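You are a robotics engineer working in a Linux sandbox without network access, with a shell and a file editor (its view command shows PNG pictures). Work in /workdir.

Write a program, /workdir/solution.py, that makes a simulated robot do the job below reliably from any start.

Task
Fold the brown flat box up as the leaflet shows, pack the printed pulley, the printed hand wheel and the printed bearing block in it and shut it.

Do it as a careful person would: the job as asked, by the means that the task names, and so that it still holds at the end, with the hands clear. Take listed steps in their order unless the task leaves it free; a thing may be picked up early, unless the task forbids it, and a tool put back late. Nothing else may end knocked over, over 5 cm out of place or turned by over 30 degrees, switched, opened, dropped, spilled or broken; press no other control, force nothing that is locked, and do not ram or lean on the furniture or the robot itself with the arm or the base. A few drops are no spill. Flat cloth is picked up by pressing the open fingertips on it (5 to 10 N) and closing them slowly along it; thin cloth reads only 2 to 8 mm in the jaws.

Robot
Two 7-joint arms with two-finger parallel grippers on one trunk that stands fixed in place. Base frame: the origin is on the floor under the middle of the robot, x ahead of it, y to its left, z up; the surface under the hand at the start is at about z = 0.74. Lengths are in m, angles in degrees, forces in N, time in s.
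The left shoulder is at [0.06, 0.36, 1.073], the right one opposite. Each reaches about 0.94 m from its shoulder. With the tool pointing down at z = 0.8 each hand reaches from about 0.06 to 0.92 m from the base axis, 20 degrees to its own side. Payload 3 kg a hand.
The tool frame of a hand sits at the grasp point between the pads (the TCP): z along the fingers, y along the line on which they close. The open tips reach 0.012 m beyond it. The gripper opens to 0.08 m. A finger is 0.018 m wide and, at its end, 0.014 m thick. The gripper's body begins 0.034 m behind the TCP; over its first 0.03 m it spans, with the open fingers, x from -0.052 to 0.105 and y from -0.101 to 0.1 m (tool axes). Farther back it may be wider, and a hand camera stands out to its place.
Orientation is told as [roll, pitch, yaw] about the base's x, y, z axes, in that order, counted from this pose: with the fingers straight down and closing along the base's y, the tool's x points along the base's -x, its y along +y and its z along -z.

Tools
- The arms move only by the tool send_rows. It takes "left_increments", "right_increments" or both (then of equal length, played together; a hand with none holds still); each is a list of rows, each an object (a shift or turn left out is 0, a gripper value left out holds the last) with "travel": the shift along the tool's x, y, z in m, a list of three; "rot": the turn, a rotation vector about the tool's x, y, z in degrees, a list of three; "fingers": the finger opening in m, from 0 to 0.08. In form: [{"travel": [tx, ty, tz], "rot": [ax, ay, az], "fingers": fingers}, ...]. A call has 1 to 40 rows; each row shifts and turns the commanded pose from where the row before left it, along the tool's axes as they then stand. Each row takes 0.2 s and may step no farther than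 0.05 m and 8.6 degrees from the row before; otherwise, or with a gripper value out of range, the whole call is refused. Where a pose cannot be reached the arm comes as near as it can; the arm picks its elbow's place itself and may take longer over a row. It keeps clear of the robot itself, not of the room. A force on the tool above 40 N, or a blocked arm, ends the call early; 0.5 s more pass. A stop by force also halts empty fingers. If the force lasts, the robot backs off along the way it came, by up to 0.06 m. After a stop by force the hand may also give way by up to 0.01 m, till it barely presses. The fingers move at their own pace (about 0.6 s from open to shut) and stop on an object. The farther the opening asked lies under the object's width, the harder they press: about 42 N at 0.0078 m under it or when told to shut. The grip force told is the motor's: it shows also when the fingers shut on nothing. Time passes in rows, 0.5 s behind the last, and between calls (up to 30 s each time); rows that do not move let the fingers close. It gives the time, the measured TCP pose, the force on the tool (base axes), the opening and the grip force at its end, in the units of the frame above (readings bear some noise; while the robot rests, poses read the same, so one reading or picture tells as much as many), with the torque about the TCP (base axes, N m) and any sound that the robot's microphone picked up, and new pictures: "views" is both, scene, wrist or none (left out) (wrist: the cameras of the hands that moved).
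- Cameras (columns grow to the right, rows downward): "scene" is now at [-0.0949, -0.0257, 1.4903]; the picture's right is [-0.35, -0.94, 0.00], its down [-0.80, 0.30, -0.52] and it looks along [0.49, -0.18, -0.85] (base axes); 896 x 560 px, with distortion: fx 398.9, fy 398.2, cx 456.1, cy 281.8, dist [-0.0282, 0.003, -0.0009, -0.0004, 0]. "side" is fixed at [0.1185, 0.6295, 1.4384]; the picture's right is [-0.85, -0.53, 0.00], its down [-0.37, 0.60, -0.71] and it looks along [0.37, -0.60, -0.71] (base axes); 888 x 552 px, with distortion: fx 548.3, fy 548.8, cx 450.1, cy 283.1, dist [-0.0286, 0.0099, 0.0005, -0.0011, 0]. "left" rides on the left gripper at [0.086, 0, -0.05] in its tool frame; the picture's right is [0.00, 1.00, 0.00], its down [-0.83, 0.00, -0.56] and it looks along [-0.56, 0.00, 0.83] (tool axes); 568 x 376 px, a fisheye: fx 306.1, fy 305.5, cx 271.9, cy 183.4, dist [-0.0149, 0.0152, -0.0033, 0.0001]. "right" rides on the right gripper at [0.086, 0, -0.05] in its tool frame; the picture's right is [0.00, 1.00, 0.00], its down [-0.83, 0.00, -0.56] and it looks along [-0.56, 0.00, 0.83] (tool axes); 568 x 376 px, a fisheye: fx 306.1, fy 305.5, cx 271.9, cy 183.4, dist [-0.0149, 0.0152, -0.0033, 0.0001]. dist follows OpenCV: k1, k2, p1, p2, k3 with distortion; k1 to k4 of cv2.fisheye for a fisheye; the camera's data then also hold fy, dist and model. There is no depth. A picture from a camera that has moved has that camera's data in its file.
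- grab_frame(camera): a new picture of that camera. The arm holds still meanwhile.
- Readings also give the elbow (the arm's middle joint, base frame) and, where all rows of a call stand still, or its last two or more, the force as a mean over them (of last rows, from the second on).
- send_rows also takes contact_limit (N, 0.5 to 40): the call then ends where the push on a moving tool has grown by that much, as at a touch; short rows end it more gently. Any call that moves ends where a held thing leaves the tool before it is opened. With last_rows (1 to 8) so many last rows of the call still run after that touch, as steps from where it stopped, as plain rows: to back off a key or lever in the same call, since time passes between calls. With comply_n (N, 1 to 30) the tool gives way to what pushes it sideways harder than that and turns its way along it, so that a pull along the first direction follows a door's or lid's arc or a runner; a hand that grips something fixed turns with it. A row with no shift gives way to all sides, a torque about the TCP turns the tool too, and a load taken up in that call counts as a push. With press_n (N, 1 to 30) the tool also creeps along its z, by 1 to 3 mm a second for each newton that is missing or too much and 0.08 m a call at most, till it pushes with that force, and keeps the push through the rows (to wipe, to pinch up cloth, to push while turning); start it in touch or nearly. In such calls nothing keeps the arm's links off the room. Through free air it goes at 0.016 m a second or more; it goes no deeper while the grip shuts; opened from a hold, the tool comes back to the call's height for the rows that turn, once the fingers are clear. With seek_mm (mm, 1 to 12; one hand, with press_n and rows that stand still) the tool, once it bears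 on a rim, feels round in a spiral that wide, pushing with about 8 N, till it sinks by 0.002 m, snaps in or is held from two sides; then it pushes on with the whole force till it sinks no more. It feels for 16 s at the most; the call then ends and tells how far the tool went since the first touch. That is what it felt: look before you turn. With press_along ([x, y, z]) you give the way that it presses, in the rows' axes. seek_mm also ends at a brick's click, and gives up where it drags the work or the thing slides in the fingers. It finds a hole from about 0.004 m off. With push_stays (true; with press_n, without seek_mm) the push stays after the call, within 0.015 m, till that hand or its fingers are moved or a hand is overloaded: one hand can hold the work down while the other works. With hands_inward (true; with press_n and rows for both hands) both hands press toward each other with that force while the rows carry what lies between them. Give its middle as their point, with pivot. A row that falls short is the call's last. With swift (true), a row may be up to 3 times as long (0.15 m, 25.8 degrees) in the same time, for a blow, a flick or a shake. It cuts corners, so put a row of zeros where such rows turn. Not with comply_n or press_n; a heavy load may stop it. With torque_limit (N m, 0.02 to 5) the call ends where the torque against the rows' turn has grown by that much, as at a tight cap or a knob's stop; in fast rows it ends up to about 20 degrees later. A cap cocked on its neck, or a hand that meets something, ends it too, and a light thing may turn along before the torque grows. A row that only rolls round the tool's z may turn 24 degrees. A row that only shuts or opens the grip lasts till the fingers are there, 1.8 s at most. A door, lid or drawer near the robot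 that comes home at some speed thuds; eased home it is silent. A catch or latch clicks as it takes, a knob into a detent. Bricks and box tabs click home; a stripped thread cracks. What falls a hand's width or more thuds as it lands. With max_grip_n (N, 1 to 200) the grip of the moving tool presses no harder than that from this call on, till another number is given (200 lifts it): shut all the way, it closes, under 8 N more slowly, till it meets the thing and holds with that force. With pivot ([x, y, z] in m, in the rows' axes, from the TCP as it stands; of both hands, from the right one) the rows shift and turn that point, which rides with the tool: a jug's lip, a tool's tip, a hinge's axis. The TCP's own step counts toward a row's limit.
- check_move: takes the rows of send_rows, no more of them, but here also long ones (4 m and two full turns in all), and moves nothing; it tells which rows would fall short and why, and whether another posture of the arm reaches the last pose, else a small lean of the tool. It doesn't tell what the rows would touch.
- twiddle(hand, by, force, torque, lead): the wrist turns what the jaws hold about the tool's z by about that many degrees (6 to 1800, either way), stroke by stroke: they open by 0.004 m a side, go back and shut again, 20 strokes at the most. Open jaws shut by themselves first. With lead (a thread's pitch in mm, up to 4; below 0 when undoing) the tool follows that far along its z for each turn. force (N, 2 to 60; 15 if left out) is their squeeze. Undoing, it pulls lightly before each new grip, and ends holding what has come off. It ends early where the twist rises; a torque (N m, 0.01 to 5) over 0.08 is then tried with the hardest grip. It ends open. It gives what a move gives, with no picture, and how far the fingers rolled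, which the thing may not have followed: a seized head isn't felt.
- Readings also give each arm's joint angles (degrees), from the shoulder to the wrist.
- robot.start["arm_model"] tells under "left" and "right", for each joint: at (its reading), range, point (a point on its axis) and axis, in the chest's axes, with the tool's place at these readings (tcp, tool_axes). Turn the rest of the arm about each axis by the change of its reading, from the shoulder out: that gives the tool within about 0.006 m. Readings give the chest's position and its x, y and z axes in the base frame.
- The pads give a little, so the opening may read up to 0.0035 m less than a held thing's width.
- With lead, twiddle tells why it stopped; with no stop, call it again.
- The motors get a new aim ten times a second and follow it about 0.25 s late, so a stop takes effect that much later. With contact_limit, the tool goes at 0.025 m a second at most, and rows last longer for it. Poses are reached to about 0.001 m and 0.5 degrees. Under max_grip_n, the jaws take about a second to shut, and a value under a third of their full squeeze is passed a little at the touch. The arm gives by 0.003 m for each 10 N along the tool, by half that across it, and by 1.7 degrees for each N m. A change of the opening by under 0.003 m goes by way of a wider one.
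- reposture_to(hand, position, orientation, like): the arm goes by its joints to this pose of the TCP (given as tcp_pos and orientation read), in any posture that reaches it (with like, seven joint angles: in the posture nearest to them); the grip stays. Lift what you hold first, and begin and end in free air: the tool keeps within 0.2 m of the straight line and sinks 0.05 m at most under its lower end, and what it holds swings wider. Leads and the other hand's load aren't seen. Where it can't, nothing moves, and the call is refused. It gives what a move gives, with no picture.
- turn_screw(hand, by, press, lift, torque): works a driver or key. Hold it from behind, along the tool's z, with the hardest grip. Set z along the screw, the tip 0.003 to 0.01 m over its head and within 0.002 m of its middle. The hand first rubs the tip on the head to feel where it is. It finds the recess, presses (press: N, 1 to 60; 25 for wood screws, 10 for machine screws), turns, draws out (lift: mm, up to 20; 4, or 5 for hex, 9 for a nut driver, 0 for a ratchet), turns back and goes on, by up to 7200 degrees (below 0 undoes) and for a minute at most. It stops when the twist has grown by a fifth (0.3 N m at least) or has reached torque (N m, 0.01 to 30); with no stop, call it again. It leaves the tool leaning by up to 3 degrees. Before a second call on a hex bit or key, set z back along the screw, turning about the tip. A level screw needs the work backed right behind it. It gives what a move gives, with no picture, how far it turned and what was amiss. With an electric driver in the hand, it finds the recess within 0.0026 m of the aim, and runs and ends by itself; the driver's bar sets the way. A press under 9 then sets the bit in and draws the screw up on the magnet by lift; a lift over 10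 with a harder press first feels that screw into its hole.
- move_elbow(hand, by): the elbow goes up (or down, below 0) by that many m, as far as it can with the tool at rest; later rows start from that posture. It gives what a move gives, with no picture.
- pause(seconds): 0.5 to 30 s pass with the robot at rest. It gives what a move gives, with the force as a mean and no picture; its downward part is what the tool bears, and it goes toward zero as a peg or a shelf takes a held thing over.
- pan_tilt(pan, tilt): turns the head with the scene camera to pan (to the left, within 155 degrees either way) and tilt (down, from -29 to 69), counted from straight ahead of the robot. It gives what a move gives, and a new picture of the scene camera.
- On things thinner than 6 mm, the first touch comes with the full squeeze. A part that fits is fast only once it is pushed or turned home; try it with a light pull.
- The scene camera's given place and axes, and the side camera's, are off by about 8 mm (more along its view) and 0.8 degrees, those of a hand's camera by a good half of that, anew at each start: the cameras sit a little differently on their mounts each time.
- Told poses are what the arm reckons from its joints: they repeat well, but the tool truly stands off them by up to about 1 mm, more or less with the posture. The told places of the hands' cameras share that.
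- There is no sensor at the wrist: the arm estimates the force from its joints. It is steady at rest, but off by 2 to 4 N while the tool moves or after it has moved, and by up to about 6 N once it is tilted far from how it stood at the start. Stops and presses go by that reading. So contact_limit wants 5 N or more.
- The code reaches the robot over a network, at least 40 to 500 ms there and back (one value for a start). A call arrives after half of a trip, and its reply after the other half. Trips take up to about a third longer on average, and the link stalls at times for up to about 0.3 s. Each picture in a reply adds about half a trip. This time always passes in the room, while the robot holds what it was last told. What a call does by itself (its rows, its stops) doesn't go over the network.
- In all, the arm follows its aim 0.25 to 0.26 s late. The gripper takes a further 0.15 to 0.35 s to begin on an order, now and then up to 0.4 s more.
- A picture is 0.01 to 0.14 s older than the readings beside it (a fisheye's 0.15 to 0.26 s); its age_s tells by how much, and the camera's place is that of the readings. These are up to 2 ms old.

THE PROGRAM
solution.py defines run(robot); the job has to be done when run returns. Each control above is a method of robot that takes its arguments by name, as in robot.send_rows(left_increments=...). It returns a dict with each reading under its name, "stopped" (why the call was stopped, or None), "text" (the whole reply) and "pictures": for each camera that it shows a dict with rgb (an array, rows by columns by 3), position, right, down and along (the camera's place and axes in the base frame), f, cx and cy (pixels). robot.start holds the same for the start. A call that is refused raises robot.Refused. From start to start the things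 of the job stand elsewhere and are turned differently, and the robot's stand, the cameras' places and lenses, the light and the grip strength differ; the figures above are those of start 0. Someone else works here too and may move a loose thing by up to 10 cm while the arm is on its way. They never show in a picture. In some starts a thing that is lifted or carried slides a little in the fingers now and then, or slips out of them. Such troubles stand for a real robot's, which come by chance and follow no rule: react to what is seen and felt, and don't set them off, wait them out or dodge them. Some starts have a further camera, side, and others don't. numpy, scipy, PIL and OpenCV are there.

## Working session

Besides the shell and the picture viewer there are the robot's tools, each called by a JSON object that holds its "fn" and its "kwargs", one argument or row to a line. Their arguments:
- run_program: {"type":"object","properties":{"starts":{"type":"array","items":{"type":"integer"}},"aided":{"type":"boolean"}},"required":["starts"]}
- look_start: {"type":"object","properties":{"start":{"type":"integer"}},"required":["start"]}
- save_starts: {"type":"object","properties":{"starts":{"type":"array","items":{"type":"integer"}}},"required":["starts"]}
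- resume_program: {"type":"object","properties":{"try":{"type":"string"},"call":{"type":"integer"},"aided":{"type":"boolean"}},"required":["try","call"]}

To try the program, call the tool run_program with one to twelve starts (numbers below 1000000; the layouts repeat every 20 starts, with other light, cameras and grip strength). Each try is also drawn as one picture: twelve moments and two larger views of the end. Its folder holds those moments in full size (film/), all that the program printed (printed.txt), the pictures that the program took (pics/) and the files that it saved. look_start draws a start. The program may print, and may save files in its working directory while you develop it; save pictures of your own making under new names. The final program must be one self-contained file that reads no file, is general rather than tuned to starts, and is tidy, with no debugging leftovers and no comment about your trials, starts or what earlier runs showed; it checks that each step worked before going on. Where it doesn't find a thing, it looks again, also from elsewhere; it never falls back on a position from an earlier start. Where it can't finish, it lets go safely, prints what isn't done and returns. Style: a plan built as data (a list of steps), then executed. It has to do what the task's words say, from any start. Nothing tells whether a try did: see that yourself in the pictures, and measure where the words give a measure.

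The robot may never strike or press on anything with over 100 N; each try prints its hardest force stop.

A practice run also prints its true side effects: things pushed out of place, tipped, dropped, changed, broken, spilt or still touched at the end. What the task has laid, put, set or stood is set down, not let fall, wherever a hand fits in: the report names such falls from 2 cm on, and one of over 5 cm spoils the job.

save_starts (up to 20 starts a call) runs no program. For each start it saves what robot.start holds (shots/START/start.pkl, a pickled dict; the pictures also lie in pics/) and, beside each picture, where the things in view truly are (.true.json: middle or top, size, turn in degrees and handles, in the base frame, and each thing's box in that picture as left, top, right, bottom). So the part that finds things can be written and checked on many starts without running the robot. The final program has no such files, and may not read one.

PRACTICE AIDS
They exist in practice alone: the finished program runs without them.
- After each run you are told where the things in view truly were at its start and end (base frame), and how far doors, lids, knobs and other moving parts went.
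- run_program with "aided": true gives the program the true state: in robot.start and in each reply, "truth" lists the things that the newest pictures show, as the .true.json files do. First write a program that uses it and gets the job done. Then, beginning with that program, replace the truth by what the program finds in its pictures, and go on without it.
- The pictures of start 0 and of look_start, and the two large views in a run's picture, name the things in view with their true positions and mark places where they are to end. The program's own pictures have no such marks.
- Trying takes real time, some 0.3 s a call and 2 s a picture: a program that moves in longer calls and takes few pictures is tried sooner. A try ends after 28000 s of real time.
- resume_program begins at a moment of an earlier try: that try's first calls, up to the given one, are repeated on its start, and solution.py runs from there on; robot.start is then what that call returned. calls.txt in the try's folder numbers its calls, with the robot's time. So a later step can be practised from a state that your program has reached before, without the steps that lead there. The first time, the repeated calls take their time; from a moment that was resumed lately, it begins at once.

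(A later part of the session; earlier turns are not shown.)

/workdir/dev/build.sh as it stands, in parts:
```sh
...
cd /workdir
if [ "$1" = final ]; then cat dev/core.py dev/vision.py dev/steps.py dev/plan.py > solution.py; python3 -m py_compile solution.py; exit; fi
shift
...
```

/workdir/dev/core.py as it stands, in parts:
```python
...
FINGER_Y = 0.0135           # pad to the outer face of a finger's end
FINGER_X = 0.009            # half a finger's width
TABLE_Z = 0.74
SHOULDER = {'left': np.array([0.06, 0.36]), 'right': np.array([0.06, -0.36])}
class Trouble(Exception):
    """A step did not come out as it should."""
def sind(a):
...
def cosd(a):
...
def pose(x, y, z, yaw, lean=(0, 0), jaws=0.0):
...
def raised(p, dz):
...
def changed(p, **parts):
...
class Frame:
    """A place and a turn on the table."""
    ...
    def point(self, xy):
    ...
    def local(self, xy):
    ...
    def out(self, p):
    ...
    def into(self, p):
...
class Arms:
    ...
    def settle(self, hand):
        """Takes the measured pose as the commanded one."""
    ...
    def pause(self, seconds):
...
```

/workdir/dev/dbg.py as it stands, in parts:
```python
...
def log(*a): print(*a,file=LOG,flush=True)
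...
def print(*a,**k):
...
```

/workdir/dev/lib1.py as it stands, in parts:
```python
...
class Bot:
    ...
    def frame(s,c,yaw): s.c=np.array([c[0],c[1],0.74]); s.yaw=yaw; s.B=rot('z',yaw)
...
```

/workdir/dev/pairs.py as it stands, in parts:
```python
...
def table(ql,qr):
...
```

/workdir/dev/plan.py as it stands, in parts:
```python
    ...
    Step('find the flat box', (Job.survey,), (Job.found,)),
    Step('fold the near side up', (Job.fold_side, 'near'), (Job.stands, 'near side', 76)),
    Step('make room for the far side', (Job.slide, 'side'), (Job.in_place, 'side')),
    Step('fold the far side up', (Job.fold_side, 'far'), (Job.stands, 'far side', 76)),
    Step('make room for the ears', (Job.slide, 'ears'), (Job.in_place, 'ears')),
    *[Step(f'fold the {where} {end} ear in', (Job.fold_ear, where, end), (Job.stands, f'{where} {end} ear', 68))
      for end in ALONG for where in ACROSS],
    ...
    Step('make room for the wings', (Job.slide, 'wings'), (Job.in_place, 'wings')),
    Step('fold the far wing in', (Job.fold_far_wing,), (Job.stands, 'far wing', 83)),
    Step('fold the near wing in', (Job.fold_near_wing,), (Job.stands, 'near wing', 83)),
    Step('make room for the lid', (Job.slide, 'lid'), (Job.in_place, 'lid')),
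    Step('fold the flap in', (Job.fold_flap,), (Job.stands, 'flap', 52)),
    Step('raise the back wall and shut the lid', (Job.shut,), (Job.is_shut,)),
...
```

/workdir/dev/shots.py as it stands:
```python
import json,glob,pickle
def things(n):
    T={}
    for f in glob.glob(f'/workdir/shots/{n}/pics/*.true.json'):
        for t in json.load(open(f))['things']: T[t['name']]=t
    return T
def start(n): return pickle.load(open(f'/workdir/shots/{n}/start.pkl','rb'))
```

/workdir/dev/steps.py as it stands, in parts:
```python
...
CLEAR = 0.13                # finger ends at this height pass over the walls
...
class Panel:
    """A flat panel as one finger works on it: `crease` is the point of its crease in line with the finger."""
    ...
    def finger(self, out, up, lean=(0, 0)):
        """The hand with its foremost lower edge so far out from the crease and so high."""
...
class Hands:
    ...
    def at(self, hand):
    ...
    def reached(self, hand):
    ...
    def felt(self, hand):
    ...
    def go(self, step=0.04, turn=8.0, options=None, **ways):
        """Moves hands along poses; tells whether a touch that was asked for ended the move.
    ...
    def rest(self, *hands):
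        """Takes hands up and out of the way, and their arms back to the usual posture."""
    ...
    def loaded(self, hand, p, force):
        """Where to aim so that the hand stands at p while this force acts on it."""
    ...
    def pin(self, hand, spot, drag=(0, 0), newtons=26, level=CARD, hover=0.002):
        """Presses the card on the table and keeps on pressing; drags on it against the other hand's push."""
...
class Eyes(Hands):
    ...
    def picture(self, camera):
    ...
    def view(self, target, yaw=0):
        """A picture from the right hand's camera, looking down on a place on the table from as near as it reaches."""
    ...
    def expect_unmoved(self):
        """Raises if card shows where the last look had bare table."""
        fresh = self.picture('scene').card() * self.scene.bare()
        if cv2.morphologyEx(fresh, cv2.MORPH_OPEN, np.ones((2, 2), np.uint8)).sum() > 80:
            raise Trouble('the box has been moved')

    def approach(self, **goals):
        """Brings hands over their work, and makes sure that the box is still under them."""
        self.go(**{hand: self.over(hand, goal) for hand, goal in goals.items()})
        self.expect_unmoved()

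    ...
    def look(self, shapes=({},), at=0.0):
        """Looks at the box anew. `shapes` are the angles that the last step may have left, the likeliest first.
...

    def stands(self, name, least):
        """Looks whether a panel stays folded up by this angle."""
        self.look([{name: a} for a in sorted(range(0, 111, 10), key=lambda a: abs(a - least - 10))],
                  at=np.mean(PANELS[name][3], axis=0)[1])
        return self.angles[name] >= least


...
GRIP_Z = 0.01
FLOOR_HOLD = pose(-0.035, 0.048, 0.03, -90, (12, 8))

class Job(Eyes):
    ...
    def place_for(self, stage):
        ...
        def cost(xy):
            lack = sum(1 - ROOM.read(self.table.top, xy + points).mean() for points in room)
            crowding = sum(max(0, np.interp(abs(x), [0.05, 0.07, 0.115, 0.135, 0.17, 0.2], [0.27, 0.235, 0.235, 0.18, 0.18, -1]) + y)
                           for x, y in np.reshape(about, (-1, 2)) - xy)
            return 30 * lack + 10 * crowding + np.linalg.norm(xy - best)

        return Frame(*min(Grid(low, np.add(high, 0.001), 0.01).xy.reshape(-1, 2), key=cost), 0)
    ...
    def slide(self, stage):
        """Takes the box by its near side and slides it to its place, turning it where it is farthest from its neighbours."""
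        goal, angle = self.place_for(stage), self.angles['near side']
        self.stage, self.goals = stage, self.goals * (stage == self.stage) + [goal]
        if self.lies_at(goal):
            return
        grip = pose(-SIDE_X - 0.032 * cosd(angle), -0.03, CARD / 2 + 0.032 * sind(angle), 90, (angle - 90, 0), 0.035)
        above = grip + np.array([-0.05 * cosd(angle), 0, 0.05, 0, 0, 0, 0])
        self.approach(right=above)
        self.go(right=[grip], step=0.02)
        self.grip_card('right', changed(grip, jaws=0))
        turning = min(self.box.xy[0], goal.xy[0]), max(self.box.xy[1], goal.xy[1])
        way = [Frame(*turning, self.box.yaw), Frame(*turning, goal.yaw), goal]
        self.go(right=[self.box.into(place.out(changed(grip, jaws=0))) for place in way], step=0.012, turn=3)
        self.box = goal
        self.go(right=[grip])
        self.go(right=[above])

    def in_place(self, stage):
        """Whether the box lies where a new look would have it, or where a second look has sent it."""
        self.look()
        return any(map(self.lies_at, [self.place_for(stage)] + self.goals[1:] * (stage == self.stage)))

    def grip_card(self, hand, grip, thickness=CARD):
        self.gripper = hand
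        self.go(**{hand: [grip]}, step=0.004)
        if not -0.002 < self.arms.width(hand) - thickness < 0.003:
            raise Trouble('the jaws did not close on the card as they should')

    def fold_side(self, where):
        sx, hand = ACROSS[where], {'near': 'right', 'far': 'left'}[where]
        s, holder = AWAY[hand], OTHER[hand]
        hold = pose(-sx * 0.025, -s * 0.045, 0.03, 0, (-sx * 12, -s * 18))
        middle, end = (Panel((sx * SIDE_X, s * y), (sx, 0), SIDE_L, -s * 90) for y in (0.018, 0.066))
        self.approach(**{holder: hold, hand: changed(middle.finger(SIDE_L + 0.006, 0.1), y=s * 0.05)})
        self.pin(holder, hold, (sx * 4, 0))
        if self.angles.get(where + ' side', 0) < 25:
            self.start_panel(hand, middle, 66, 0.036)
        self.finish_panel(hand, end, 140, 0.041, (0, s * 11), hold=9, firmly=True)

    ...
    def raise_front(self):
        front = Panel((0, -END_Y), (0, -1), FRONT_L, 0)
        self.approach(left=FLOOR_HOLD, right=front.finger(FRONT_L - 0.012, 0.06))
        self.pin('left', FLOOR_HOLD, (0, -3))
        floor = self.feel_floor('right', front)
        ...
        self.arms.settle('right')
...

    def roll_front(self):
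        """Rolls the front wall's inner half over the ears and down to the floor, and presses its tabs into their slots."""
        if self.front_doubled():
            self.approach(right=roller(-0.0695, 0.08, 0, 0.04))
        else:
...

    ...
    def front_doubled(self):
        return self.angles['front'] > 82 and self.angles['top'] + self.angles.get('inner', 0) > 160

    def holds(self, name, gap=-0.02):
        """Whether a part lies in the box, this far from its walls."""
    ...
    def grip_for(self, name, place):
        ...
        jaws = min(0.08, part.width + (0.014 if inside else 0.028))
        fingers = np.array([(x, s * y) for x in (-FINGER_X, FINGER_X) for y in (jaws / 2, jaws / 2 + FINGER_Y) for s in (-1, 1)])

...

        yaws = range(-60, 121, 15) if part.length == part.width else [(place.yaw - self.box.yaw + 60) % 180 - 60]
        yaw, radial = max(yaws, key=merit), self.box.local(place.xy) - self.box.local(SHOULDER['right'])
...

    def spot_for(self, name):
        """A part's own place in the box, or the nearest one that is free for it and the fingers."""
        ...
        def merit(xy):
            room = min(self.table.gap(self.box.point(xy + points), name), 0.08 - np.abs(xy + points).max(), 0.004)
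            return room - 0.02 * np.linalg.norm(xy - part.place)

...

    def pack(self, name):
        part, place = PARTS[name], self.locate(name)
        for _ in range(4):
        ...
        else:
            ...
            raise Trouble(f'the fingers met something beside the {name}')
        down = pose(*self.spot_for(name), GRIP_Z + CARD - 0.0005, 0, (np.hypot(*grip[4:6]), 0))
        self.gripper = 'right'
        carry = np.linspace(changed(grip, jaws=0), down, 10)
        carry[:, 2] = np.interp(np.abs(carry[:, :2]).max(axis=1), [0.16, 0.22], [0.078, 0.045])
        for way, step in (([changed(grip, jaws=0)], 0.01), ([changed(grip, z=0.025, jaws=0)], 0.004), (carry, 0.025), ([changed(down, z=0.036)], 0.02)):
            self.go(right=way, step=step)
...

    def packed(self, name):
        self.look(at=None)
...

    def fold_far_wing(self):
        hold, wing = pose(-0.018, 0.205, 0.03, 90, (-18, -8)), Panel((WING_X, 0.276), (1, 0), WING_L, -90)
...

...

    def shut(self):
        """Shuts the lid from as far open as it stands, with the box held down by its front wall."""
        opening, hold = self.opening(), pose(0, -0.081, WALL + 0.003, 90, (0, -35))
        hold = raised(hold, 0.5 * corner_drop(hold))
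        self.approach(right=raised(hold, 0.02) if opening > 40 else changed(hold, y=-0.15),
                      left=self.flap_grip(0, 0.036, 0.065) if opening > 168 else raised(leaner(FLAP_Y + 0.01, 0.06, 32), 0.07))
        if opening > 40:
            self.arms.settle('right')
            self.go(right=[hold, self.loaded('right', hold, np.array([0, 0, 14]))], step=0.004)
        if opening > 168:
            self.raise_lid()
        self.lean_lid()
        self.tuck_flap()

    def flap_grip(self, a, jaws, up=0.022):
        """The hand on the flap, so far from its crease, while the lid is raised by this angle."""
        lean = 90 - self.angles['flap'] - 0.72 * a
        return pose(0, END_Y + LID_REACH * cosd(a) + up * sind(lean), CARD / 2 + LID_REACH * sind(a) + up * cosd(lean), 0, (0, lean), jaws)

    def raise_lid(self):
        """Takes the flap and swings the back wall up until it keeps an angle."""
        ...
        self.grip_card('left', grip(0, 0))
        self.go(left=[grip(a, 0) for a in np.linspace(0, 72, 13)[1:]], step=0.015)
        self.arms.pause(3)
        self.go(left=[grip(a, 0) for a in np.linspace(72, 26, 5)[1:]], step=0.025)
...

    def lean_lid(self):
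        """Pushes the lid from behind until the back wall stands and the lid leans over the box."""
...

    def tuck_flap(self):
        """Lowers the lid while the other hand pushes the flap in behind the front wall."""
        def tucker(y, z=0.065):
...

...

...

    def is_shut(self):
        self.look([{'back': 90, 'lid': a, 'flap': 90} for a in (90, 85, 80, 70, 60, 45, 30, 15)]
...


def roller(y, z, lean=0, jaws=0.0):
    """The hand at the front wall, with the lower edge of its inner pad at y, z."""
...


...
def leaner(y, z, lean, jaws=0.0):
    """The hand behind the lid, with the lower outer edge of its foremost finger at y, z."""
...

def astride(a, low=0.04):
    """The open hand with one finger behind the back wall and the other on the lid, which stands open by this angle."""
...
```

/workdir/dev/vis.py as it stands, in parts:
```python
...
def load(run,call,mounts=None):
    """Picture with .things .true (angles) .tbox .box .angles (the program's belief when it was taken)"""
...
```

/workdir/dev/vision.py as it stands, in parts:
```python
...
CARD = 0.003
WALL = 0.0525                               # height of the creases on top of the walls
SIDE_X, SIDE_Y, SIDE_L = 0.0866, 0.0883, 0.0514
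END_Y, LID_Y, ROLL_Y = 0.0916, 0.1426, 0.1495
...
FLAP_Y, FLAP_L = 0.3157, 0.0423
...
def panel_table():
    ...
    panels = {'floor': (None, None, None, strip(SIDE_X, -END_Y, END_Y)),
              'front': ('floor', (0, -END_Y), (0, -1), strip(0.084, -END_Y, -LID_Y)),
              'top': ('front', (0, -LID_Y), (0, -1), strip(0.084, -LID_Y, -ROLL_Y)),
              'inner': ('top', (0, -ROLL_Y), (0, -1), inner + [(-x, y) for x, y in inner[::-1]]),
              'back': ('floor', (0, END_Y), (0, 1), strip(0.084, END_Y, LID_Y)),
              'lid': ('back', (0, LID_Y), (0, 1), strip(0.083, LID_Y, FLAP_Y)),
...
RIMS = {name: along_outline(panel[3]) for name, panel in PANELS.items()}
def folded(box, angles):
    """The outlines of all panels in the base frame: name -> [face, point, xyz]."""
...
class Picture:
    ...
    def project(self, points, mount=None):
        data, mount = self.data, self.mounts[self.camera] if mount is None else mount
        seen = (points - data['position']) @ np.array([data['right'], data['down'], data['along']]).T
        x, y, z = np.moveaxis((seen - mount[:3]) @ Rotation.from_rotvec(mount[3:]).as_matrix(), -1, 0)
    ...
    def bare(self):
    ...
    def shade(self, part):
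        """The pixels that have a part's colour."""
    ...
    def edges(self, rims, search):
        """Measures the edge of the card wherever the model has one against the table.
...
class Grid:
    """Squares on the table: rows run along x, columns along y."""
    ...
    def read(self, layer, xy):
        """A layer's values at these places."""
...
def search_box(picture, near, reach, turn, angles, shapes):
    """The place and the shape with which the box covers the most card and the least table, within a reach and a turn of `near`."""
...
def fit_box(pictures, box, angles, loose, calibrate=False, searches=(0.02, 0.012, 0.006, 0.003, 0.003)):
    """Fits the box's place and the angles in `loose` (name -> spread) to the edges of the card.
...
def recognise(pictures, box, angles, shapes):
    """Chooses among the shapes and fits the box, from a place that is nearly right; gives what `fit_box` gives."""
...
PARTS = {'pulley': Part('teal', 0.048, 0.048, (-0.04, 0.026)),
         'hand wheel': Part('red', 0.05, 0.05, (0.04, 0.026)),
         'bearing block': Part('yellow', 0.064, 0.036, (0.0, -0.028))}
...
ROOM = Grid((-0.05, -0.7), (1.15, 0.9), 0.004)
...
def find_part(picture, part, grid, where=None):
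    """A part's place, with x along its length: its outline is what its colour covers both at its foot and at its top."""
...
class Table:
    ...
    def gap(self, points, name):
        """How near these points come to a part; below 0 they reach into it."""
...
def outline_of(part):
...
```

```bash
cd /workdir && cat > dev/t_look.py <<'P'
"""replays the look after each step on saved pictures: t_look.py RUN..."""
exec(open('/workdir/dev/vis.py').read())
from multiprocessing import Pool
cv2.setNumThreads(1)
rolled=[{'front': f, 'top': 90, 'inner': 90} for f in (90, 80, 70)]+[{'front': f, 'top': t, 'inner': i} for t, i in ((50, 0), (25, 0),(0,0), (50, 40)) for f in range(90, -1, -10)]
def shapes_for(name):
    m=re.search(r'fold the (.*) (up|in)$',name)
    if m: least={'side':76,'ear':68,'wing':83,'flap':52}[m.group(1).split()[-1]]; return [{m.group(1): a} for a in sorted(range(0,111,10),key=lambda a:abs(a-least-10))]
    if 'raise the front' in name: return [{'front': f, 'top': t} for t in (0, 25, 50) for f in range(60, -1, -10)]
    if 'roll' in name: return rolled
    if 'shut' in name: return [{'back': 90, 'lid': a, 'flap': 90} for a in (90, 85, 80, 70, 60, 45, 30, 15)]+[{'back': b, 'lid': a} for b in range(80, -1, -10) for a in (60, 45, 30, 15, 0)]
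    return [{}]
def one(d):
    run=d.split('/')[-1]; rng=np.random.default_rng(0); E=[]; L=open(d+'/log.txt').read()
    steps=[(int(m.group(1)),m.group(2)) for m in re.finditer(r'^>c(\d+) t\d+ (.*) J1',L,re.M)]+[(9999,'')]
    sc,rc=(sorted(int(f.split('/v')[-1][:3]) for f in glob.glob(d+'/v*_%s.pkl'%c)) for c in('scene','right'))
    for (c,name),(c2,_) in zip(steps[1:],steps[2:]):
        r=[x for x in rc if c<x<=c2][-1:] if 'pack' not in name else []
        k=[x for x in sc if c<x<=(r[0] if r else c2)]
        if not k: continue
        p=load(run,k[-1]); t=p.tbox; sh=shapes_for(name)
        if not t: continue
        a=rng.uniform(0,360); near=Frame(*(t.xy+rng.uniform(0,.11)*np.array([cosd(a),sind(a)])),t.yaw+rng.uniform(-20,20)); t0=time.time()
        box,shape=search_box(p,near,.15,25,p.angles,sh)
        box,_,_=fit_box([p],box,{**p.angles,**shape},{n:12 for n in shape},searches=(.03,0.02,0.012,0.006))
        box,ang,share=recognise([p],box,p.angles,sh); s1=share
        if r: box,ang,share=recognise([p,load(run,r[0],p.mounts)],box,p.angles,sh)
        e=t.local(box.xy)*1000; E.append((*e,box.yaw-t.yaw,share,time.time()-t0))
        bad=max([abs(ang[n]-p.true[n])-5*('ear' in n) for n in shape]+[0])
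        if np.abs(e).max()>4 or abs(box.yaw-t.yaw)>1.2 or min(s1,share)<.62 or bad>6: print(run,k[-1],name[:24],e.round(),round(box.yaw-t.yaw,1),round(s1,2),round(share,2),{n:(round(ang[n]),round(p.true[n])) for n in shape},flush=True)
    return E
E=np.array(sum(Pool(6).map(one,[d for run in sys.argv[1:] for d in sorted(glob.glob('/workdir/runs/%s*'%run))]),[]))
print(len(E),'median',np.median(np.abs(E),0).round(2),'max',np.abs(E).max(0).round(2))
P
nproc; time OMP_NUM_THREADS=1 python3 dev/t_look.py 055 054
```

```text
2
055_start61 143 fold the near front ear  [1. 1.] 0.1 0.67 0.66 {'near front ear': (74, 88)}
055_start61 186 fold the near back ear i [2. 0.] -0.3 0.67 0.61 {'near back ear': (80, 88)}
055_start61 208 fold the far back ear in [2. 0.] 0.5 0.68 0.62 {'far back ear': (90, 89)}
055_start49 288 roll the front wall over [-1. -1.] 0.3 0.98 0.97 {'front': (90, 89), 'top': (96, 89), 'inner': (93, 90)}
055_start61 286 roll the front wall over [2. 0.] -0.2 0.7 0.66 {'front': (89, 89), 'top': (83, 90), 'inner': (90, 89)}
055_start64 436 fold the near wing in [-0.  1.] 0.4 0.99 0.87 {'near wing': (104, 92)}
055_start43 530 raise the back wall and  [ 1. -0.] -0.2 0.82 0.82 {'back': (54, 87), 'lid': (53, 80)}
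054_start40 277 roll the front wall over [1. 1.] 0.0 0.84 0.87 {'front': (90, 89), 'top': (96, 90), 'inner': (92, 90)}
054_start45 251 roll the front wall over [-3.  0.] 0.6 0.74 0.66 {'front': (40, 44), 'top': (52, 43), 'inner': (-2, 2)}
054_start43 282 roll the front wall over [1. 0.] -0.4 0.76 0.76 {'front': (19, 18), 'top': (39, 58), 'inner': (21, 1)}
054_start45 293 roll the front wall over [-3. -1.] 0.1 0.79 0.75 {'front': (91, 89), 'top': (94, 87), 'inner': (94, 92)}
054_start43 326 roll the front wall over [ 1. -0.] 0.1 0.69 0.59 {'front': (8, 11), 'top': (48, 45), 'inner': (0, 0)}
054_start48 276 roll the front wall over [-1. -1.] 0.4 0.8 0.81 {'front': (44, 45), 'top': (52, 58), 'inner': (9, 2)}
054_start49 243 roll the front wall over [-1.  0.] 0.1 0.75 0.69 {'front': (35, 42), 'top': (58, 46), 'inner': (-1, 1)}
054_start49 268 roll the front wall over [-2.  0.] -0.2 0.75 0.54 {'front': (60, 42), 'top': (28, 60), 'inner': (-4, 2)}
054_start49 292 roll the front wall over [-1. -0.] 0.3 0.61 0.61 {'front': (10, 12), 'top': (57, 61), 'inner': (7, 1)}
312 median [0.87 0.78 0.33 0.88 1.34] max [3.83 2.6  1.09 1.   4.2 ]
real	1m25.655s
user	2m48.258s
sys	0m0.609s
```

```bash
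cd /workdir && sed -i 's/good = (inside > 0.4) \& (outside < 0.16) \&/good = (inside > 0.42) \& (outside < 0.32) \& (inside - outside > 0.22) \&/' dev/vision.py && cat > /tmp/res.py <<'P'
exec(open('dev/vis.py').read())
# residual per panel edge, in mm, on flat / early pictures
R={}
for d in sorted(glob.glob('runs/055_*')):
    run=d[5:]; cs=sorted(int(f.split('/v')[-1][:3]) for f in glob.glob(d+'/v*_right.pkl'))
    last=load(run,cs[5]).mounts
    for c in cs[:10]:
        p=load(run,c,dict(last))
        box,ang,sh=fit_box([p],p.tbox,p.true,{},searches=(.004,.003))
        rims=folded(box,ang); names=np.concatenate([[n]*r.shape[1] for n,r in rims.items()]); flat=np.concatenate([RIMS[n][0] for n in rims])
        idx,n,e,_=p.edges(rims,.004); P=np.concatenate(list(rims.values()),1); u=p.project(P[idx]); dd=(e-(u*n).sum(1))*np.linalg.norm(P[idx]-p.data['position'],axis=1)/p.data['f']*1000
        for i,x in zip(idx[1],dd): R.setdefault((names[i],round(abs(flat[i,0])*1000/8)*8,round(flat[i,1]*1000/25)*25),[]).append(x)
for k,v in sorted(R.items()):
    if len(v)>40 and abs(np.median(v))>0.9: print(k,len(v),np.median(v).round(1),np.std(v).round(1))
P
python3 /tmp/res.py
```

```text
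(np.str_('back'), 80, 125) 67 2.7 0.2
(np.str_('far side'), 136, -100) 93 -1.1 0.6
(np.str_('far wing'), 80, 300) 54 1.4 0.8
(np.str_('front'), 80, -150) 83 3.7 0.7
(np.str_('front'), 80, -125) 218 3.8 0.4
(np.str_('front'), 80, -100) 135 3.7 0.3
(np.str_('near side'), 136, 100) 59 -1.5 0.6
```

```bash
cd /workdir && sed -i 's/strip(0.084, -END_Y, -LID_Y)/strip(0.0877, -END_Y, -LID_Y)/; s/strip(0.084, END_Y, LID_Y)/strip(0.0877, END_Y, LID_Y)/' dev/vision.py && python3 /tmp/res.py && OMP_NUM_THREADS=1 python3 dev/t_look.py 055 054
```

```text
(np.str_('back'), 88, 125) 58 -0.9 0.4
(np.str_('far side'), 136, -100) 93 -1.1 0.6
(np.str_('far wing'), 80, 300) 55 1.4 0.8
(np.str_('near side'), 136, 100) 59 -1.5 0.6
055_start61 143 fold the near front ear  [1. 1.] 0.1 0.96 0.95 {'near front ear': (74, 88)}
055_start61 286 roll the front wall over [ 1. -0.] -0.1 0.94 0.93 {'front': (89, 89), 'top': (81, 90), 'inner': (90, 89)}
055_start49 288 roll the front wall over [-1. -1.] 0.3 0.98 0.97 {'front': (90, 89), 'top': (96, 89), 'inner': (93, 90)}
055_start61 439 fold the near wing in [ 1. -0.] 0.8 0.99 0.86 {'near wing': (105, 94)}
055_start43 530 raise the back wall and  [1. 0.] -0.3 0.89 0.89 {'back': (55, 87), 'lid': (52, 80)}
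054_start22 268 roll the front wall over [0. 2.] 0.1 0.96 0.95 {'front': (89, 89), 'top': (77, 89), 'inner': (90, 91)}
054_start40 277 roll the front wall over [1. 1.] 0.0 0.9 0.92 {'front': (90, 89), 'top': (96, 90), 'inner': (92, 90)}
054_start45 251 roll the front wall over [-3.  0.] 0.6 0.86 0.88 {'front': (40, 44), 'top': (51, 43), 'inner': (-1, 2)}
054_start43 282 roll the front wall over [1. 0.] -0.4 0.81 0.87 {'front': (16, 18), 'top': (55, 58), 'inner': (8, 1)}
054_start45 293 roll the front wall over [-3. -1.] 0.1 0.91 0.93 {'front': (91, 89), 'top': (94, 87), 'inner': (94, 92)}
054_start48 276 roll the front wall over [-1. -1.] 0.4 0.83 0.89 {'front': (44, 45), 'top': (52, 58), 'inner': (9, 2)}
054_start49 243 roll the front wall over [-1.  0.] 0.2 0.84 0.86 {'front': (37, 42), 'top': (54, 46), 'inner': (2, 1)}
054_start49 268 roll the front wall over [-2. -0.] -0.1 0.86 0.85 {'front': (43, 42), 'top': (53, 60), 'inner': (0, 2)}
312 median [0.91 0.77 0.34 0.94 1.62] max [3.87 2.56 1.1  0.99 5.29]
```

```bash
cd /workdir && cat > /tmp/ed.py <<'P'
def sub(f,a,b,n=1):
    s=open(f).read(); assert s.count(a)>=1,(f,a); assert n!=1 or s.count(a)==1,(f,a,s.count(a)); open(f,'w').write(s.replace(a,b))
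def between(f,a,b,new):
    s=open(f).read(); i=s.index(a); j=s.index(b,i+1); open(f,'w').write(s[:i]+new+s[j:])
V='dev/vision.py'; S='dev/steps.py'; PL='dev/plan.py'; C='dev/core.py'
P
python3 - <<'P'
exec(open('/tmp/ed.py').read())
sub(S,'''    def stands(self, name, least):
        """Looks whether a panel stays folded up by this angle."""
        self.look([{name: a} for a in sorted(range(0, 111, 10), key=lambda a: abs(a - least - 10))],''','''    def stands(self, name, usual, least):
        """Looks whether a panel stays folded up by at least this angle."""
        self.look([{name: a} for a in sorted(range(0, 111, 10), key=lambda a: abs(a - usual))],''')
sub(PL,"'near side', 76","'near side', 86, 76"); sub(PL,"'far side', 76","'far side', 86, 76"); sub(PL,"ear', 68","ear', 88, 65")
sub(PL,"'far wing', 83","'far wing', 92, 83"); sub(PL,"'near wing', 83","'near wing', 92, 83"); sub(PL,"'flap', 52","'flap', 64, 52")
sub(S,"self.angles.get('inner', 0) > 160","self.angles.get('inner', 0) > 145")
# parts moved while the hands approach
sub(S,'''        """Raises if card shows where the last look had bare table."""
        fresh = self.picture('scene').card() * self.scene.bare()
        if cv2.morphologyEx(fresh, cv2.MORPH_OPEN, np.ones((2, 2), np.uint8)).sum() > 80:
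            raise Trouble('the box has been moved')
''','''        """Raises if card or a part shows where the last look had bare table."""
        scene = self.picture('scene')
        fresh = np.max([scene.card()] + [scene.shade(part) for part in PARTS.values()], axis=0) * self.scene.bare()
        if cv2.morphologyEx(fresh, cv2.MORPH_OPEN, np.ones((2, 2), np.uint8)).sum() > 80:
            raise Trouble('something on the table has been moved')
''')
sub(S,"makes sure that the box is still under them.","makes sure that all still lies as it did.")
# place_for / make_way
sub(S,'''            crowding = sum(max(0, np.interp(abs(x), [0.05, 0.07, 0.115, 0.135, 0.17, 0.2], [0.27, 0.235, 0.235, 0.18, 0.18, -1]) + y)
                           for x, y in np.reshape(about, (-1, 2)) - xy)
            return 30 * lack + 10 * crowding + np.linalg.norm(xy - best)
''','''            return 30 * lack + 10 * crowding(np.reshape(about, (-1, 2)) - xy).sum() + np.linalg.norm(xy - best)
''')
sub(S,'''def roller(y, z''','''def crowding(xy):
    """How far a part at these places in the box's frame reaches into the room that the folding needs."""
    x, y = np.moveaxis(xy, -1, 0)
    return np.maximum(0, y + np.interp(np.abs(x), [0.05, 0.07, 0.115, 0.135, 0.17, 0.2], [0.28, 0.24, 0.24, 0.18, 0.18, -1]))


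def roller(y, z''')
sub(S,'''        grip = pose(-SIDE_X - 0.032 * cosd(angle), -0.03, CARD / 2 + 0.032 * sind(angle), 90, (angle - 90, 0), 0.035)
        above = grip + np.array([-0.05 * cosd(angle), 0, 0.05, 0, 0, 0, 0])
        self.approach(right=above)
        self.go(right=[grip], step=0.02)
        self.grip_card('right', changed(grip, jaws=0))
        turning = min(self.box.xy[0], goal.xy[0]), max(self.box.xy[1], goal.xy[1])
        way = [Frame(*turning, self.box.yaw), Frame(*turning, goal.yaw), goal]
        self.go(right=[self.box.into(place.out(changed(grip, jaws=0))) for place in way], step=0.012, turn=3)
''','''        turning = min(self.box.xy[0], goal.xy[0]), max(self.box.xy[1], goal.xy[1])
        way = [(*self.box.xy, self.box.yaw), (*turning, self.box.yaw), (*turning, goal.yaw), (*goal.xy, goal.yaw)]
        self.make_way(np.vstack([rim[0, :, :2] for a, b in zip(way, way[1:]) for place in np.linspace(a, b, 20)
                                 for rim in folded(Frame(*place), self.angles).values()]))
        grip = pose(-SIDE_X - 0.032 * cosd(angle), -0.03, CARD / 2 + 0.032 * sind(angle), 90, (angle - 90, 0), 0.035)
        above = grip + np.array([-0.05 * cosd(angle), 0, 0.05, 0, 0, 0, 0])
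        self.approach(right=above)
        self.go(right=[grip], step=0.02)
        self.grip_card('right', changed(grip, jaws=0))
        self.go(right=[self.box.into(Frame(*place).out(changed(grip, jaws=0))) for place in way[1:]], step=0.012, turn=3)
''')
sub(S,'''    def grip_card(self''','''    def make_way(self, points):
        """Sets aside the parts that lie at these points of the table, where the box or a hand is to go."""
        for name in PARTS:
            if name in self.table.parts and not self.holds(name) and self.table.gap(points, name) < -0.004:
                self.carry(name, self.spot_aside(name, points), 0)
                self.look(at=None)
                if name in self.table.parts and self.table.gap(points, name) < -0.004:
                    raise Trouble(f'the {name} still lies in the way')

    def keep_free(self, low, high):
        """Makes way for a hand in a rectangle of the box's frame."""
        self.make_way(self.box.point(Grid(np.minimum(low, high), np.maximum(low, high), 0.004).xy.reshape(-1, 2)))

    def grip_card(self''')
sub(S,"        self.approach(**{holder: hold, hand: changed(middle","        self.keep_free((sx * 0.13, -0.09), (sx * 0.195, 0.09))\n        self.approach(**{holder: hold, hand: changed(middle")
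sub(S,"        self.approach(left=FLOOR_HOLD, right=front.finger","        self.keep_free(*FRONT_ROOM)\n        self.approach(left=FLOOR_HOLD, right=front.finger")
sub(S,'''tabs into their slots."""
        if self.front_doubled():''','''tabs into their slots."""
        self.keep_free(*FRONT_ROOM)
        if self.front_doubled():''')
sub(S,"FLOOR_HOLD = ","FRONT_ROOM = (-0.022, -0.245), (0.024, -0.1)\nFLOOR_HOLD = ")
between(S,"        fingers = np.array([(x, s * y)","        yaws = range(-60",'''        fingers = np.array([(x, s * (jaws / 2 + y)) for x in (-FINGER_X, 0, FINGER_X) for y in np.linspace(0, FINGER_Y, 3) for s in (-1, 1)])
        card = np.vstack([rim[0] for rim in folded(self.box, self.angles).values()])
        walls = card[card[:, 2] > TABLE_Z + 0.008, :2]

        def merit(yaw):
            points = Frame(*place.xy, self.box.yaw + yaw).point(fingers)
            room = min(self.table.room(points, name), np.linalg.norm(points[:, None] - walls, axis=2).min(initial=1) - 0.004, 0.012)
            return room + 0.01 * ROOM.read(self.table.top, points).mean() - 0.00005 * abs(yaw)

''')
sub(S,"room = min(self.table.gap(self.box.point(xy + points), name), 0.08","room = min(self.table.room(self.box.point(xy + points), name), 0.08")
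sub(S,'''    def pack(self, name):
        part, place''','''    def spot_aside(self, name, points):
        """The nearest spot on the table that is well clear of its edge, the other parts, these points and the folding."""
        around = 1.2 * outline_of(PARTS[name]._replace(length=0.075, width=0.075))
        spots = [xy for xy in Grid((0.3, -0.45), (0.76, 0.1), 0.01).xy.reshape(-1, 2)
                 if 0.37 < np.linalg.norm(xy - SHOULDER['right']) < 0.72 and ROOM.read(self.table.top, xy + around).all()
                 and self.table.room(xy, name) > 0.05 and np.linalg.norm(points - xy, axis=1).min() > 0.05]
        if not spots:
            raise Trouble(f'there is no free spot for the {name}')
        return self.box.local(min(spots, key=lambda xy: np.linalg.norm(xy - self.table.parts[name].xy)
                                  + 10 * sum(crowding(place.local(xy)) for place in [self.box] + self.goals[-1:])))

    def pack(self, name):
        self.carry(name, self.spot_for(name), CARD)

    def carry(self, name, spot, level):
        """Picks a part up and sets it down at a spot of the box's frame."""
        part, place''')
sub(S,"down = pose(*self.spot_for(name), GRIP_Z + CARD - 0.0005,","down = pose(*spot, GRIP_Z + level - 0.0005,")
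sub(S,"carry = np.linspace(changed(grip, jaws=0), down, 10)\n        carry[:, 2] = np.interp(np.abs(carry[:, :2])","across = np.linspace(changed(grip, jaws=0), down, 10)\n        across[:, 2] = np.interp(np.abs(across[:, :2])")
sub(S,"0.004), (carry, 0.025)","0.004), (across, 0.025)")
between(S,"    def packed(self, name):","    def fold_far_wing",'''    def packed(self, *names):
        """Looks from above whether these parts lie in the box, clear of its walls."""
        self.look(at=None)
        above = self.view(self.box.xy)
        for name, part in PARTS.items():
            place = find_part(above, part, Grid(self.box.xy - 0.12, self.box.xy + 0.12, 0.001))
            if place and np.abs(self.box.local(place.xy)).max() < SIDE_X:
                self.table.parts[name] = place
        return all(self.holds(name, 0.005) for name in names)

    def repack(self):
        """Packs anew what has shifted against a wall or out of the box."""
        for _ in range(len(PARTS) + 1):
            if self.packed(*PARTS):
                return self.rest('right')
            self.pack(next(name for name in PARTS if not self.holds(name, 0.005)))
        raise Trouble('a part does not lie clear of the walls')

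''')
between(S,"    def shut(self):","    def flap_grip",'''    def shut(self):
        """Shuts the lid from as far open as it stands, with the box held down by its front wall."""
        opening, hold = self.opening(), pose(0, -0.0845, 0.08, 90, (0, -35))
        if opening > 168:
            self.repack()
        self.approach(right=hold if opening > 40 else changed(hold, y=-0.15),
                      left=self.flap_grip(0, 0.036, 0.065) if opening > 168 else raised(leaner(FLAP_Y + 0.01, 0.06, 32), 0.07))
        if opening > 40:
            self.pin('right', hold, (0, 2), 23, WALL + 0.003, 0.003)
        if opening > 168:
            self.raise_lid()
        if opening > 40 and self.angles.get('lid', 0) > 30:
            self.prop_back()
        else:
            self.lean_lid()
        self.tuck_flap()

''')
sub(S,'''        self.go(left=[grip(a, 0) for a in np.linspace(0, 72, 13)[1:]], step=0.015)
''','''        for top in (18, 36, 54, 72):
            self.go(left=[grip(top - a, 0) for a in (12, 6, 0)], step=0.015)
            if self.felt('right')[2] < 10 or self.reached('right')[2] < WALL:
                self.go(left=[grip(a, 0) for a in range(top, -1, -6)], step=0.015)
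                raise Trouble('the box has slipped from under the hand')
''')
between(S,"    def tuck_flap(self):","    def is_shut",'''    def prop_back(self):
        """Stands the back wall up under a lid that is creased already, and puts the open hand astride the two."""
        back = Panel((0, END_Y), (0, 1), WALL, -90, FINGER_X)
        start = back.finger(WALL + 0.02, 0.03, (0, 22))
        self.go(left=[changed(start, y=0.25, z=CLEAR), changed(start, y=0.2), start])
        self.go(left=[back.finger(0.042 * cosd(a) + CARD / 2, 0.042 * sind(a), (0, 22)) for a in range(40, 91, 10)], step=0.005)
        self.go(left=[pose(0, END_Y + 0.016, 0.043, -45, (0, 28)), leaner(END_Y + CARD / 2, 0.05, 35), leaner(END_Y - 0.005, 0.06, 42)],
                step=0.005, turn=5)
        self.go(left=[leaner(END_Y - 0.005 - jaws * cosd(45), 0.06 + jaws * sind(45), 45, jaws) for jaws in np.arange(0.01, 0.081, 0.01)]
                + [astride(40)], step=0.005)

    def tuck_flap(self):
        """Lowers the lid while the other hand pushes the flap in behind the front wall."""
        def lid(angles, newtons):
            return [self.loaded('left', astride(a), np.array([0, 0.5, newtons])) for a in angles]

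        def lower(angles, newtons, **ways):
            self.go(left=lid(angles, newtons), **ways, step=0.003, turn=1.2)

        now = self.at('right')
        self.go(right=[raised(now, 0.012), changed(now, y=-0.15, z=0.07)], step=0.02)
        self.arms.settle('right')
        for _ in range(3):
            self.go(right=[tucker(-0.125, 0.04, 30)], step=0.015)
            self.go(right=[tucker(-END_Y - CARD / 2, 0.04, 30)], step=0.004)
            lower((33, 26), 3)
            self.go(right=[tucker(-0.115, 0.04, 30), tucker(-0.118, 0.078)], step=0.008)
            lower((19,), 3)
            self.go(right=[tucker(-0.1, 0.078), tucker(-0.088, 0.069), tucker(-0.078, 0.065)], step=0.003)
            lower((16, 12), 5)
            lower((8,), 5, right=[tucker(-0.0805, 0.065), tucker(-0.083, 0.065)])
            self.go(right=[tucker(-0.125, 0.065)], step=0.01)
            lower((4, 0, -2), 6)
            if self.reached('left')[2] < astride(1)[2]:
                break
            lower((4, 12, 20, 30, 40), 0)
        else:
            raise Trouble('the flap did not go in')
        self.arms.pause(6)
        self.go(left=[raised(self.at('left'), 0.012)], step=0.002)
        self.go(left=[raised(self.at('left'), 0.08)], step=0.015)

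''')
sub(S,'''def astride(''','''def tucker(y, z, lean=20):
    """The hand before the front wall, with the foremost edge of its shut fingers at y, z."""
    return pose(0, y - FINGER_X * cosd(lean), z - FINGER_X * sind(lean), 90, (0, -lean))


def astride(''')
sub(S,'''        def lid(angles, newtons):
            return [self.loaded('left', astride(a), np.array([0, 0.5, newtons])) for a in angles]

        def lower(angles, newtons, **ways):
            self.go(left=lid(angles, newtons), **ways, step=0.003, turn=1.2)
''','''        def lower(angles, newtons, **ways):
            self.go(left=[self.loaded('left', astride(a), np.array([0, 0.5, newtons])) for a in angles], **ways, step=0.003, turn=1.2)
''')
P
python3 - <<'P'
exec(open('/workdir/dev/vis.py').read())
for a in (40,26,19,12,8,4,1,0,-2): print(a,astride(a).round(4))
P
cat dev/fake.py | head -80 | cut -c1-200
```

```text
40 [ 0.      0.066   0.0694  0.      0.     47.2612  0.08  ]
26 [ 0.      0.0602  0.0628  0.      0.     34.683   0.08  ]
19 [ 0.      0.0579  0.0589  0.      0.     28.2291  0.08  ]
12 [ 0.      0.0559  0.0548  0.      0.     21.6534  0.08  ]
8 [ 0.      0.055   0.0523  0.      0.     17.8384  0.08  ]
4 [ 0.      0.0543  0.0497  0.      0.     13.9804  0.08  ]
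1 [ 0.      0.0538  0.0477  0.      0.     11.0582  0.08  ]
0 [ 0.      0.0537  0.047   0.      0.     10.0787  0.08  ]
-2 [0.     0.0535 0.0456 0.     0.     8.1112 0.08  ]
"""offline dry run: kinematics, arm-arm clearance"""
import sys,pickle,json,numpy as np
sys.path.insert(0,'/workdir/dev')
from kin import *
R0=np.diag([-1.,1,-1])
class Refused(Exception): pass
CT=np.load('/workdir/dev/ctrl.npy').reshape(3,7,4)
def fore_hand(h,q):
    p,R,P,A=ARM[h].fk(q); W=P[4]; a5=A[4]*np.sign(A[4]@(W-P[3])); M=np.c_[a5,A[5],np.cross(a5,A[5])]
    return W+CT[:,:3,:3]@M.T,p+CT[:,3:,:3]@R.T
def ctrl_gap(G):
    return np.mean(np.minimum(*[(np.linalg.norm(G[a][0][:,:,None]-G[b][1][:,None],axis=3)-CT[:,:3,3,None]-CT[:,None,3:,3]).min((1,2)) for a,b in(('left','right'),('right','left'))]))
class Fake:
    Refused=Refused
    def __init__(s,n):
        s.start=pickle.load(open(f'/workdir/shots/{n}/start.pkl','rb')); s.q={};s.p={};s.R={};s.f={}
        T={}
        import glob
        for f in glob.glob(f'/workdir/shots/{n}/pics/*.true.json'):
            for t in json.load(open(f))['things']: T[t['name']]=t
        s.things=T; s.start['truth']=list(T.values())
        for h in('left','right'):
            s.q[h]=np.array(s.start[h+'_joint angles']); s.p[h]=np.array(s.start[h+'_tcp_pos']); s.R[h]=Rot.from_euler('xyz',s.start[h+'_orientation'],degrees=True).as_matrix()@R0; s.f[h]=0.08
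        s.t=0; s.reset(); s.S={h:ARM[h].spheres(s.q[h],0.08) for h in s.q}
    def reset(s): s.minc=(9,0,0); s.mina=9; s.minf=9; s.j6=99; s.sw=0; s.short=0; s.lim=99; s.leaf=9
    def reply(s):
        pass
        r={'clock':s.t,'stopped':None,'text':'','pictures':{c:None for c in('scene','side','left','right')}}
        for h in s.q:
            r[h+'_tcp_pos']=s.p[h].tolist(); r[h+'_orientation']=Rot.from_matrix(s.R[h]@R0).as_euler('xyz',degrees=True).tolist(); r[h+'_gripper_width']=s.f[h]; r[h+'_ft_force']=[0,0,0]; r[h+'_grasp_f
        return r
    def leaflet_gap(s,S):
        t=s.things.get('box leaflet')
        if not t: return 9
        a=np.radians(t['yaw']); d=S[:,:2]-t['centre'][:2]; u=d@[np.cos(a),np.sin(a)]; v=d@[-np.sin(a),np.cos(a)]; z=S[:,2]-0.74
        # v: toward the back; sloping face from (-.0965,0) to (+.0965,.265)
        n=np.array([-.265,.193])/np.hypot(.265,.193); face=(v+.0965)*n[0]+z*n[1]
        return (np.max([face,np.abs(u)-.21,z-.265,-.0965-v],0)-S[:,3]).min()
    def send_rows(s,left_increments=None,right_increments=None,**kw):
        rows={h:r for h,r in(('left',left_increments),('right',right_increments)) if r}
        n=len(next(iter(rows.values()))); assert 1<=n<=40
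        for k in range(n):
            for h,r in rows.items():
                row=r[k]; tr=np.array(row.get('travel',[0,0,0.])); ro=np.array(row.get('rot',[0,0,0.]))
                assert np.linalg.norm(tr)<=.05 and np.linalg.norm(ro)<=8.6
                s.p[h]=s.p[h]+s.R[h]@tr; s.R[h]=s.R[h]@Rot.from_rotvec(ro,degrees=True).as_matrix(); s.f[h]=row.get('fingers',s.f[h])
                if row:
                    s.q[h],e,er=ARM[h].ik(s.q[h],s.p[h],s.R[h]); s.short=max(s.short,e+er*.003); s.S[h]=ARM[h].spheres(s.q[h],s.f[h])
                    m=np.minimum(s.q[h]-ARM[h].rng[:,0],ARM[h].rng[:,1]-s.q[h]); s.lim=min(s.lim,m.min()); s.j6=min(s.j6,s.q[h][5]); s.leaf=min(s.leaf,s.leaflet_gap(s.S[h]))
            c=clearance(s.S['left'],s.S['right'])
            if c[0]<s.minc[0]: s.minc=(c[0],c[1],c[2],s.S['left'][c[1],2]-.74)
            NH=len(hand_spheres(0)); L,Rr=s.S['left'],s.S['right']
            s.mina=min(s.mina,clearance(L[:-NH],Rr)[0],clearance(L,Rr[:-NH])[0])
            G={h:fore_hand(h,s.q[h]) for h in s.q}
            s.minf=min(s.minf,ctrl_gap(G))
            s.t+=.2
        s.t+=.8
        return s.reply()
    def reposture_to(s,hand,position,orientation,like):
        h=hand; s.p[h]=np.array(position); s.R[h]=Rot.from_euler('xyz',orientation,degrees=True).as_matrix()@R0
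        s.q[h]=ARM[h].ik(like,s.p[h],s.R[h],100)[0]; s.S[h]=ARM[h].spheres(s.q[h],s.f[h]); s.t+=3; return s.reply()
    def pause(s,seconds): s.t+=seconds; return s.reply()
    def grab_frame(s,camera): return s.reply()
    def pan_tilt(s,pan,tilt): return s.reply()
    def summary(s):
        o='c%3.0f a%3.0f f%3.0f s%2.0f j%2.0f w%3.0f'%(s.minc[0]*1000,s.mina*1000,s.minf*1000,s.short*1000,s.lim,s.j6)+(' L%.0f'%(s.leaf*1000) if s.leaf<.03 else ''); s.reset(); return o

def nominal(h,p,sw,axes_of):
    from scipy.optimize import least_squares
    R=axes_of(p); tcp=p[:3]-0.012*R[:,2]; A=ARM[h]; s=1 if h=='left' else -1
    q=np.array([0,20,0,120,0,50,-90.])
    for w in np.linspace(0,sw,4):
        def res(q):
            pc,Rc,P,_=A.fk(q); S=P[1]; W=P[4]; E=P[3]; u=(W-S)/np.linalg.norm(W-S); e=E-S; e-=u*(e@u); e/=np.linalg.norm(e)
            lat=np.cross([0,0,1],u); lat/=np.linalg.norm(lat)
            return np.r_[pc-tcp,Rot.from_matrix(R@Rc.T).as_rotvec(),0.3*(s*e@lat-np.sin(np.radians(w)))]
        q=least_squares(res,q+.01,x_scale=50,diff_step=1e-4).x
    return q.round(0)
```

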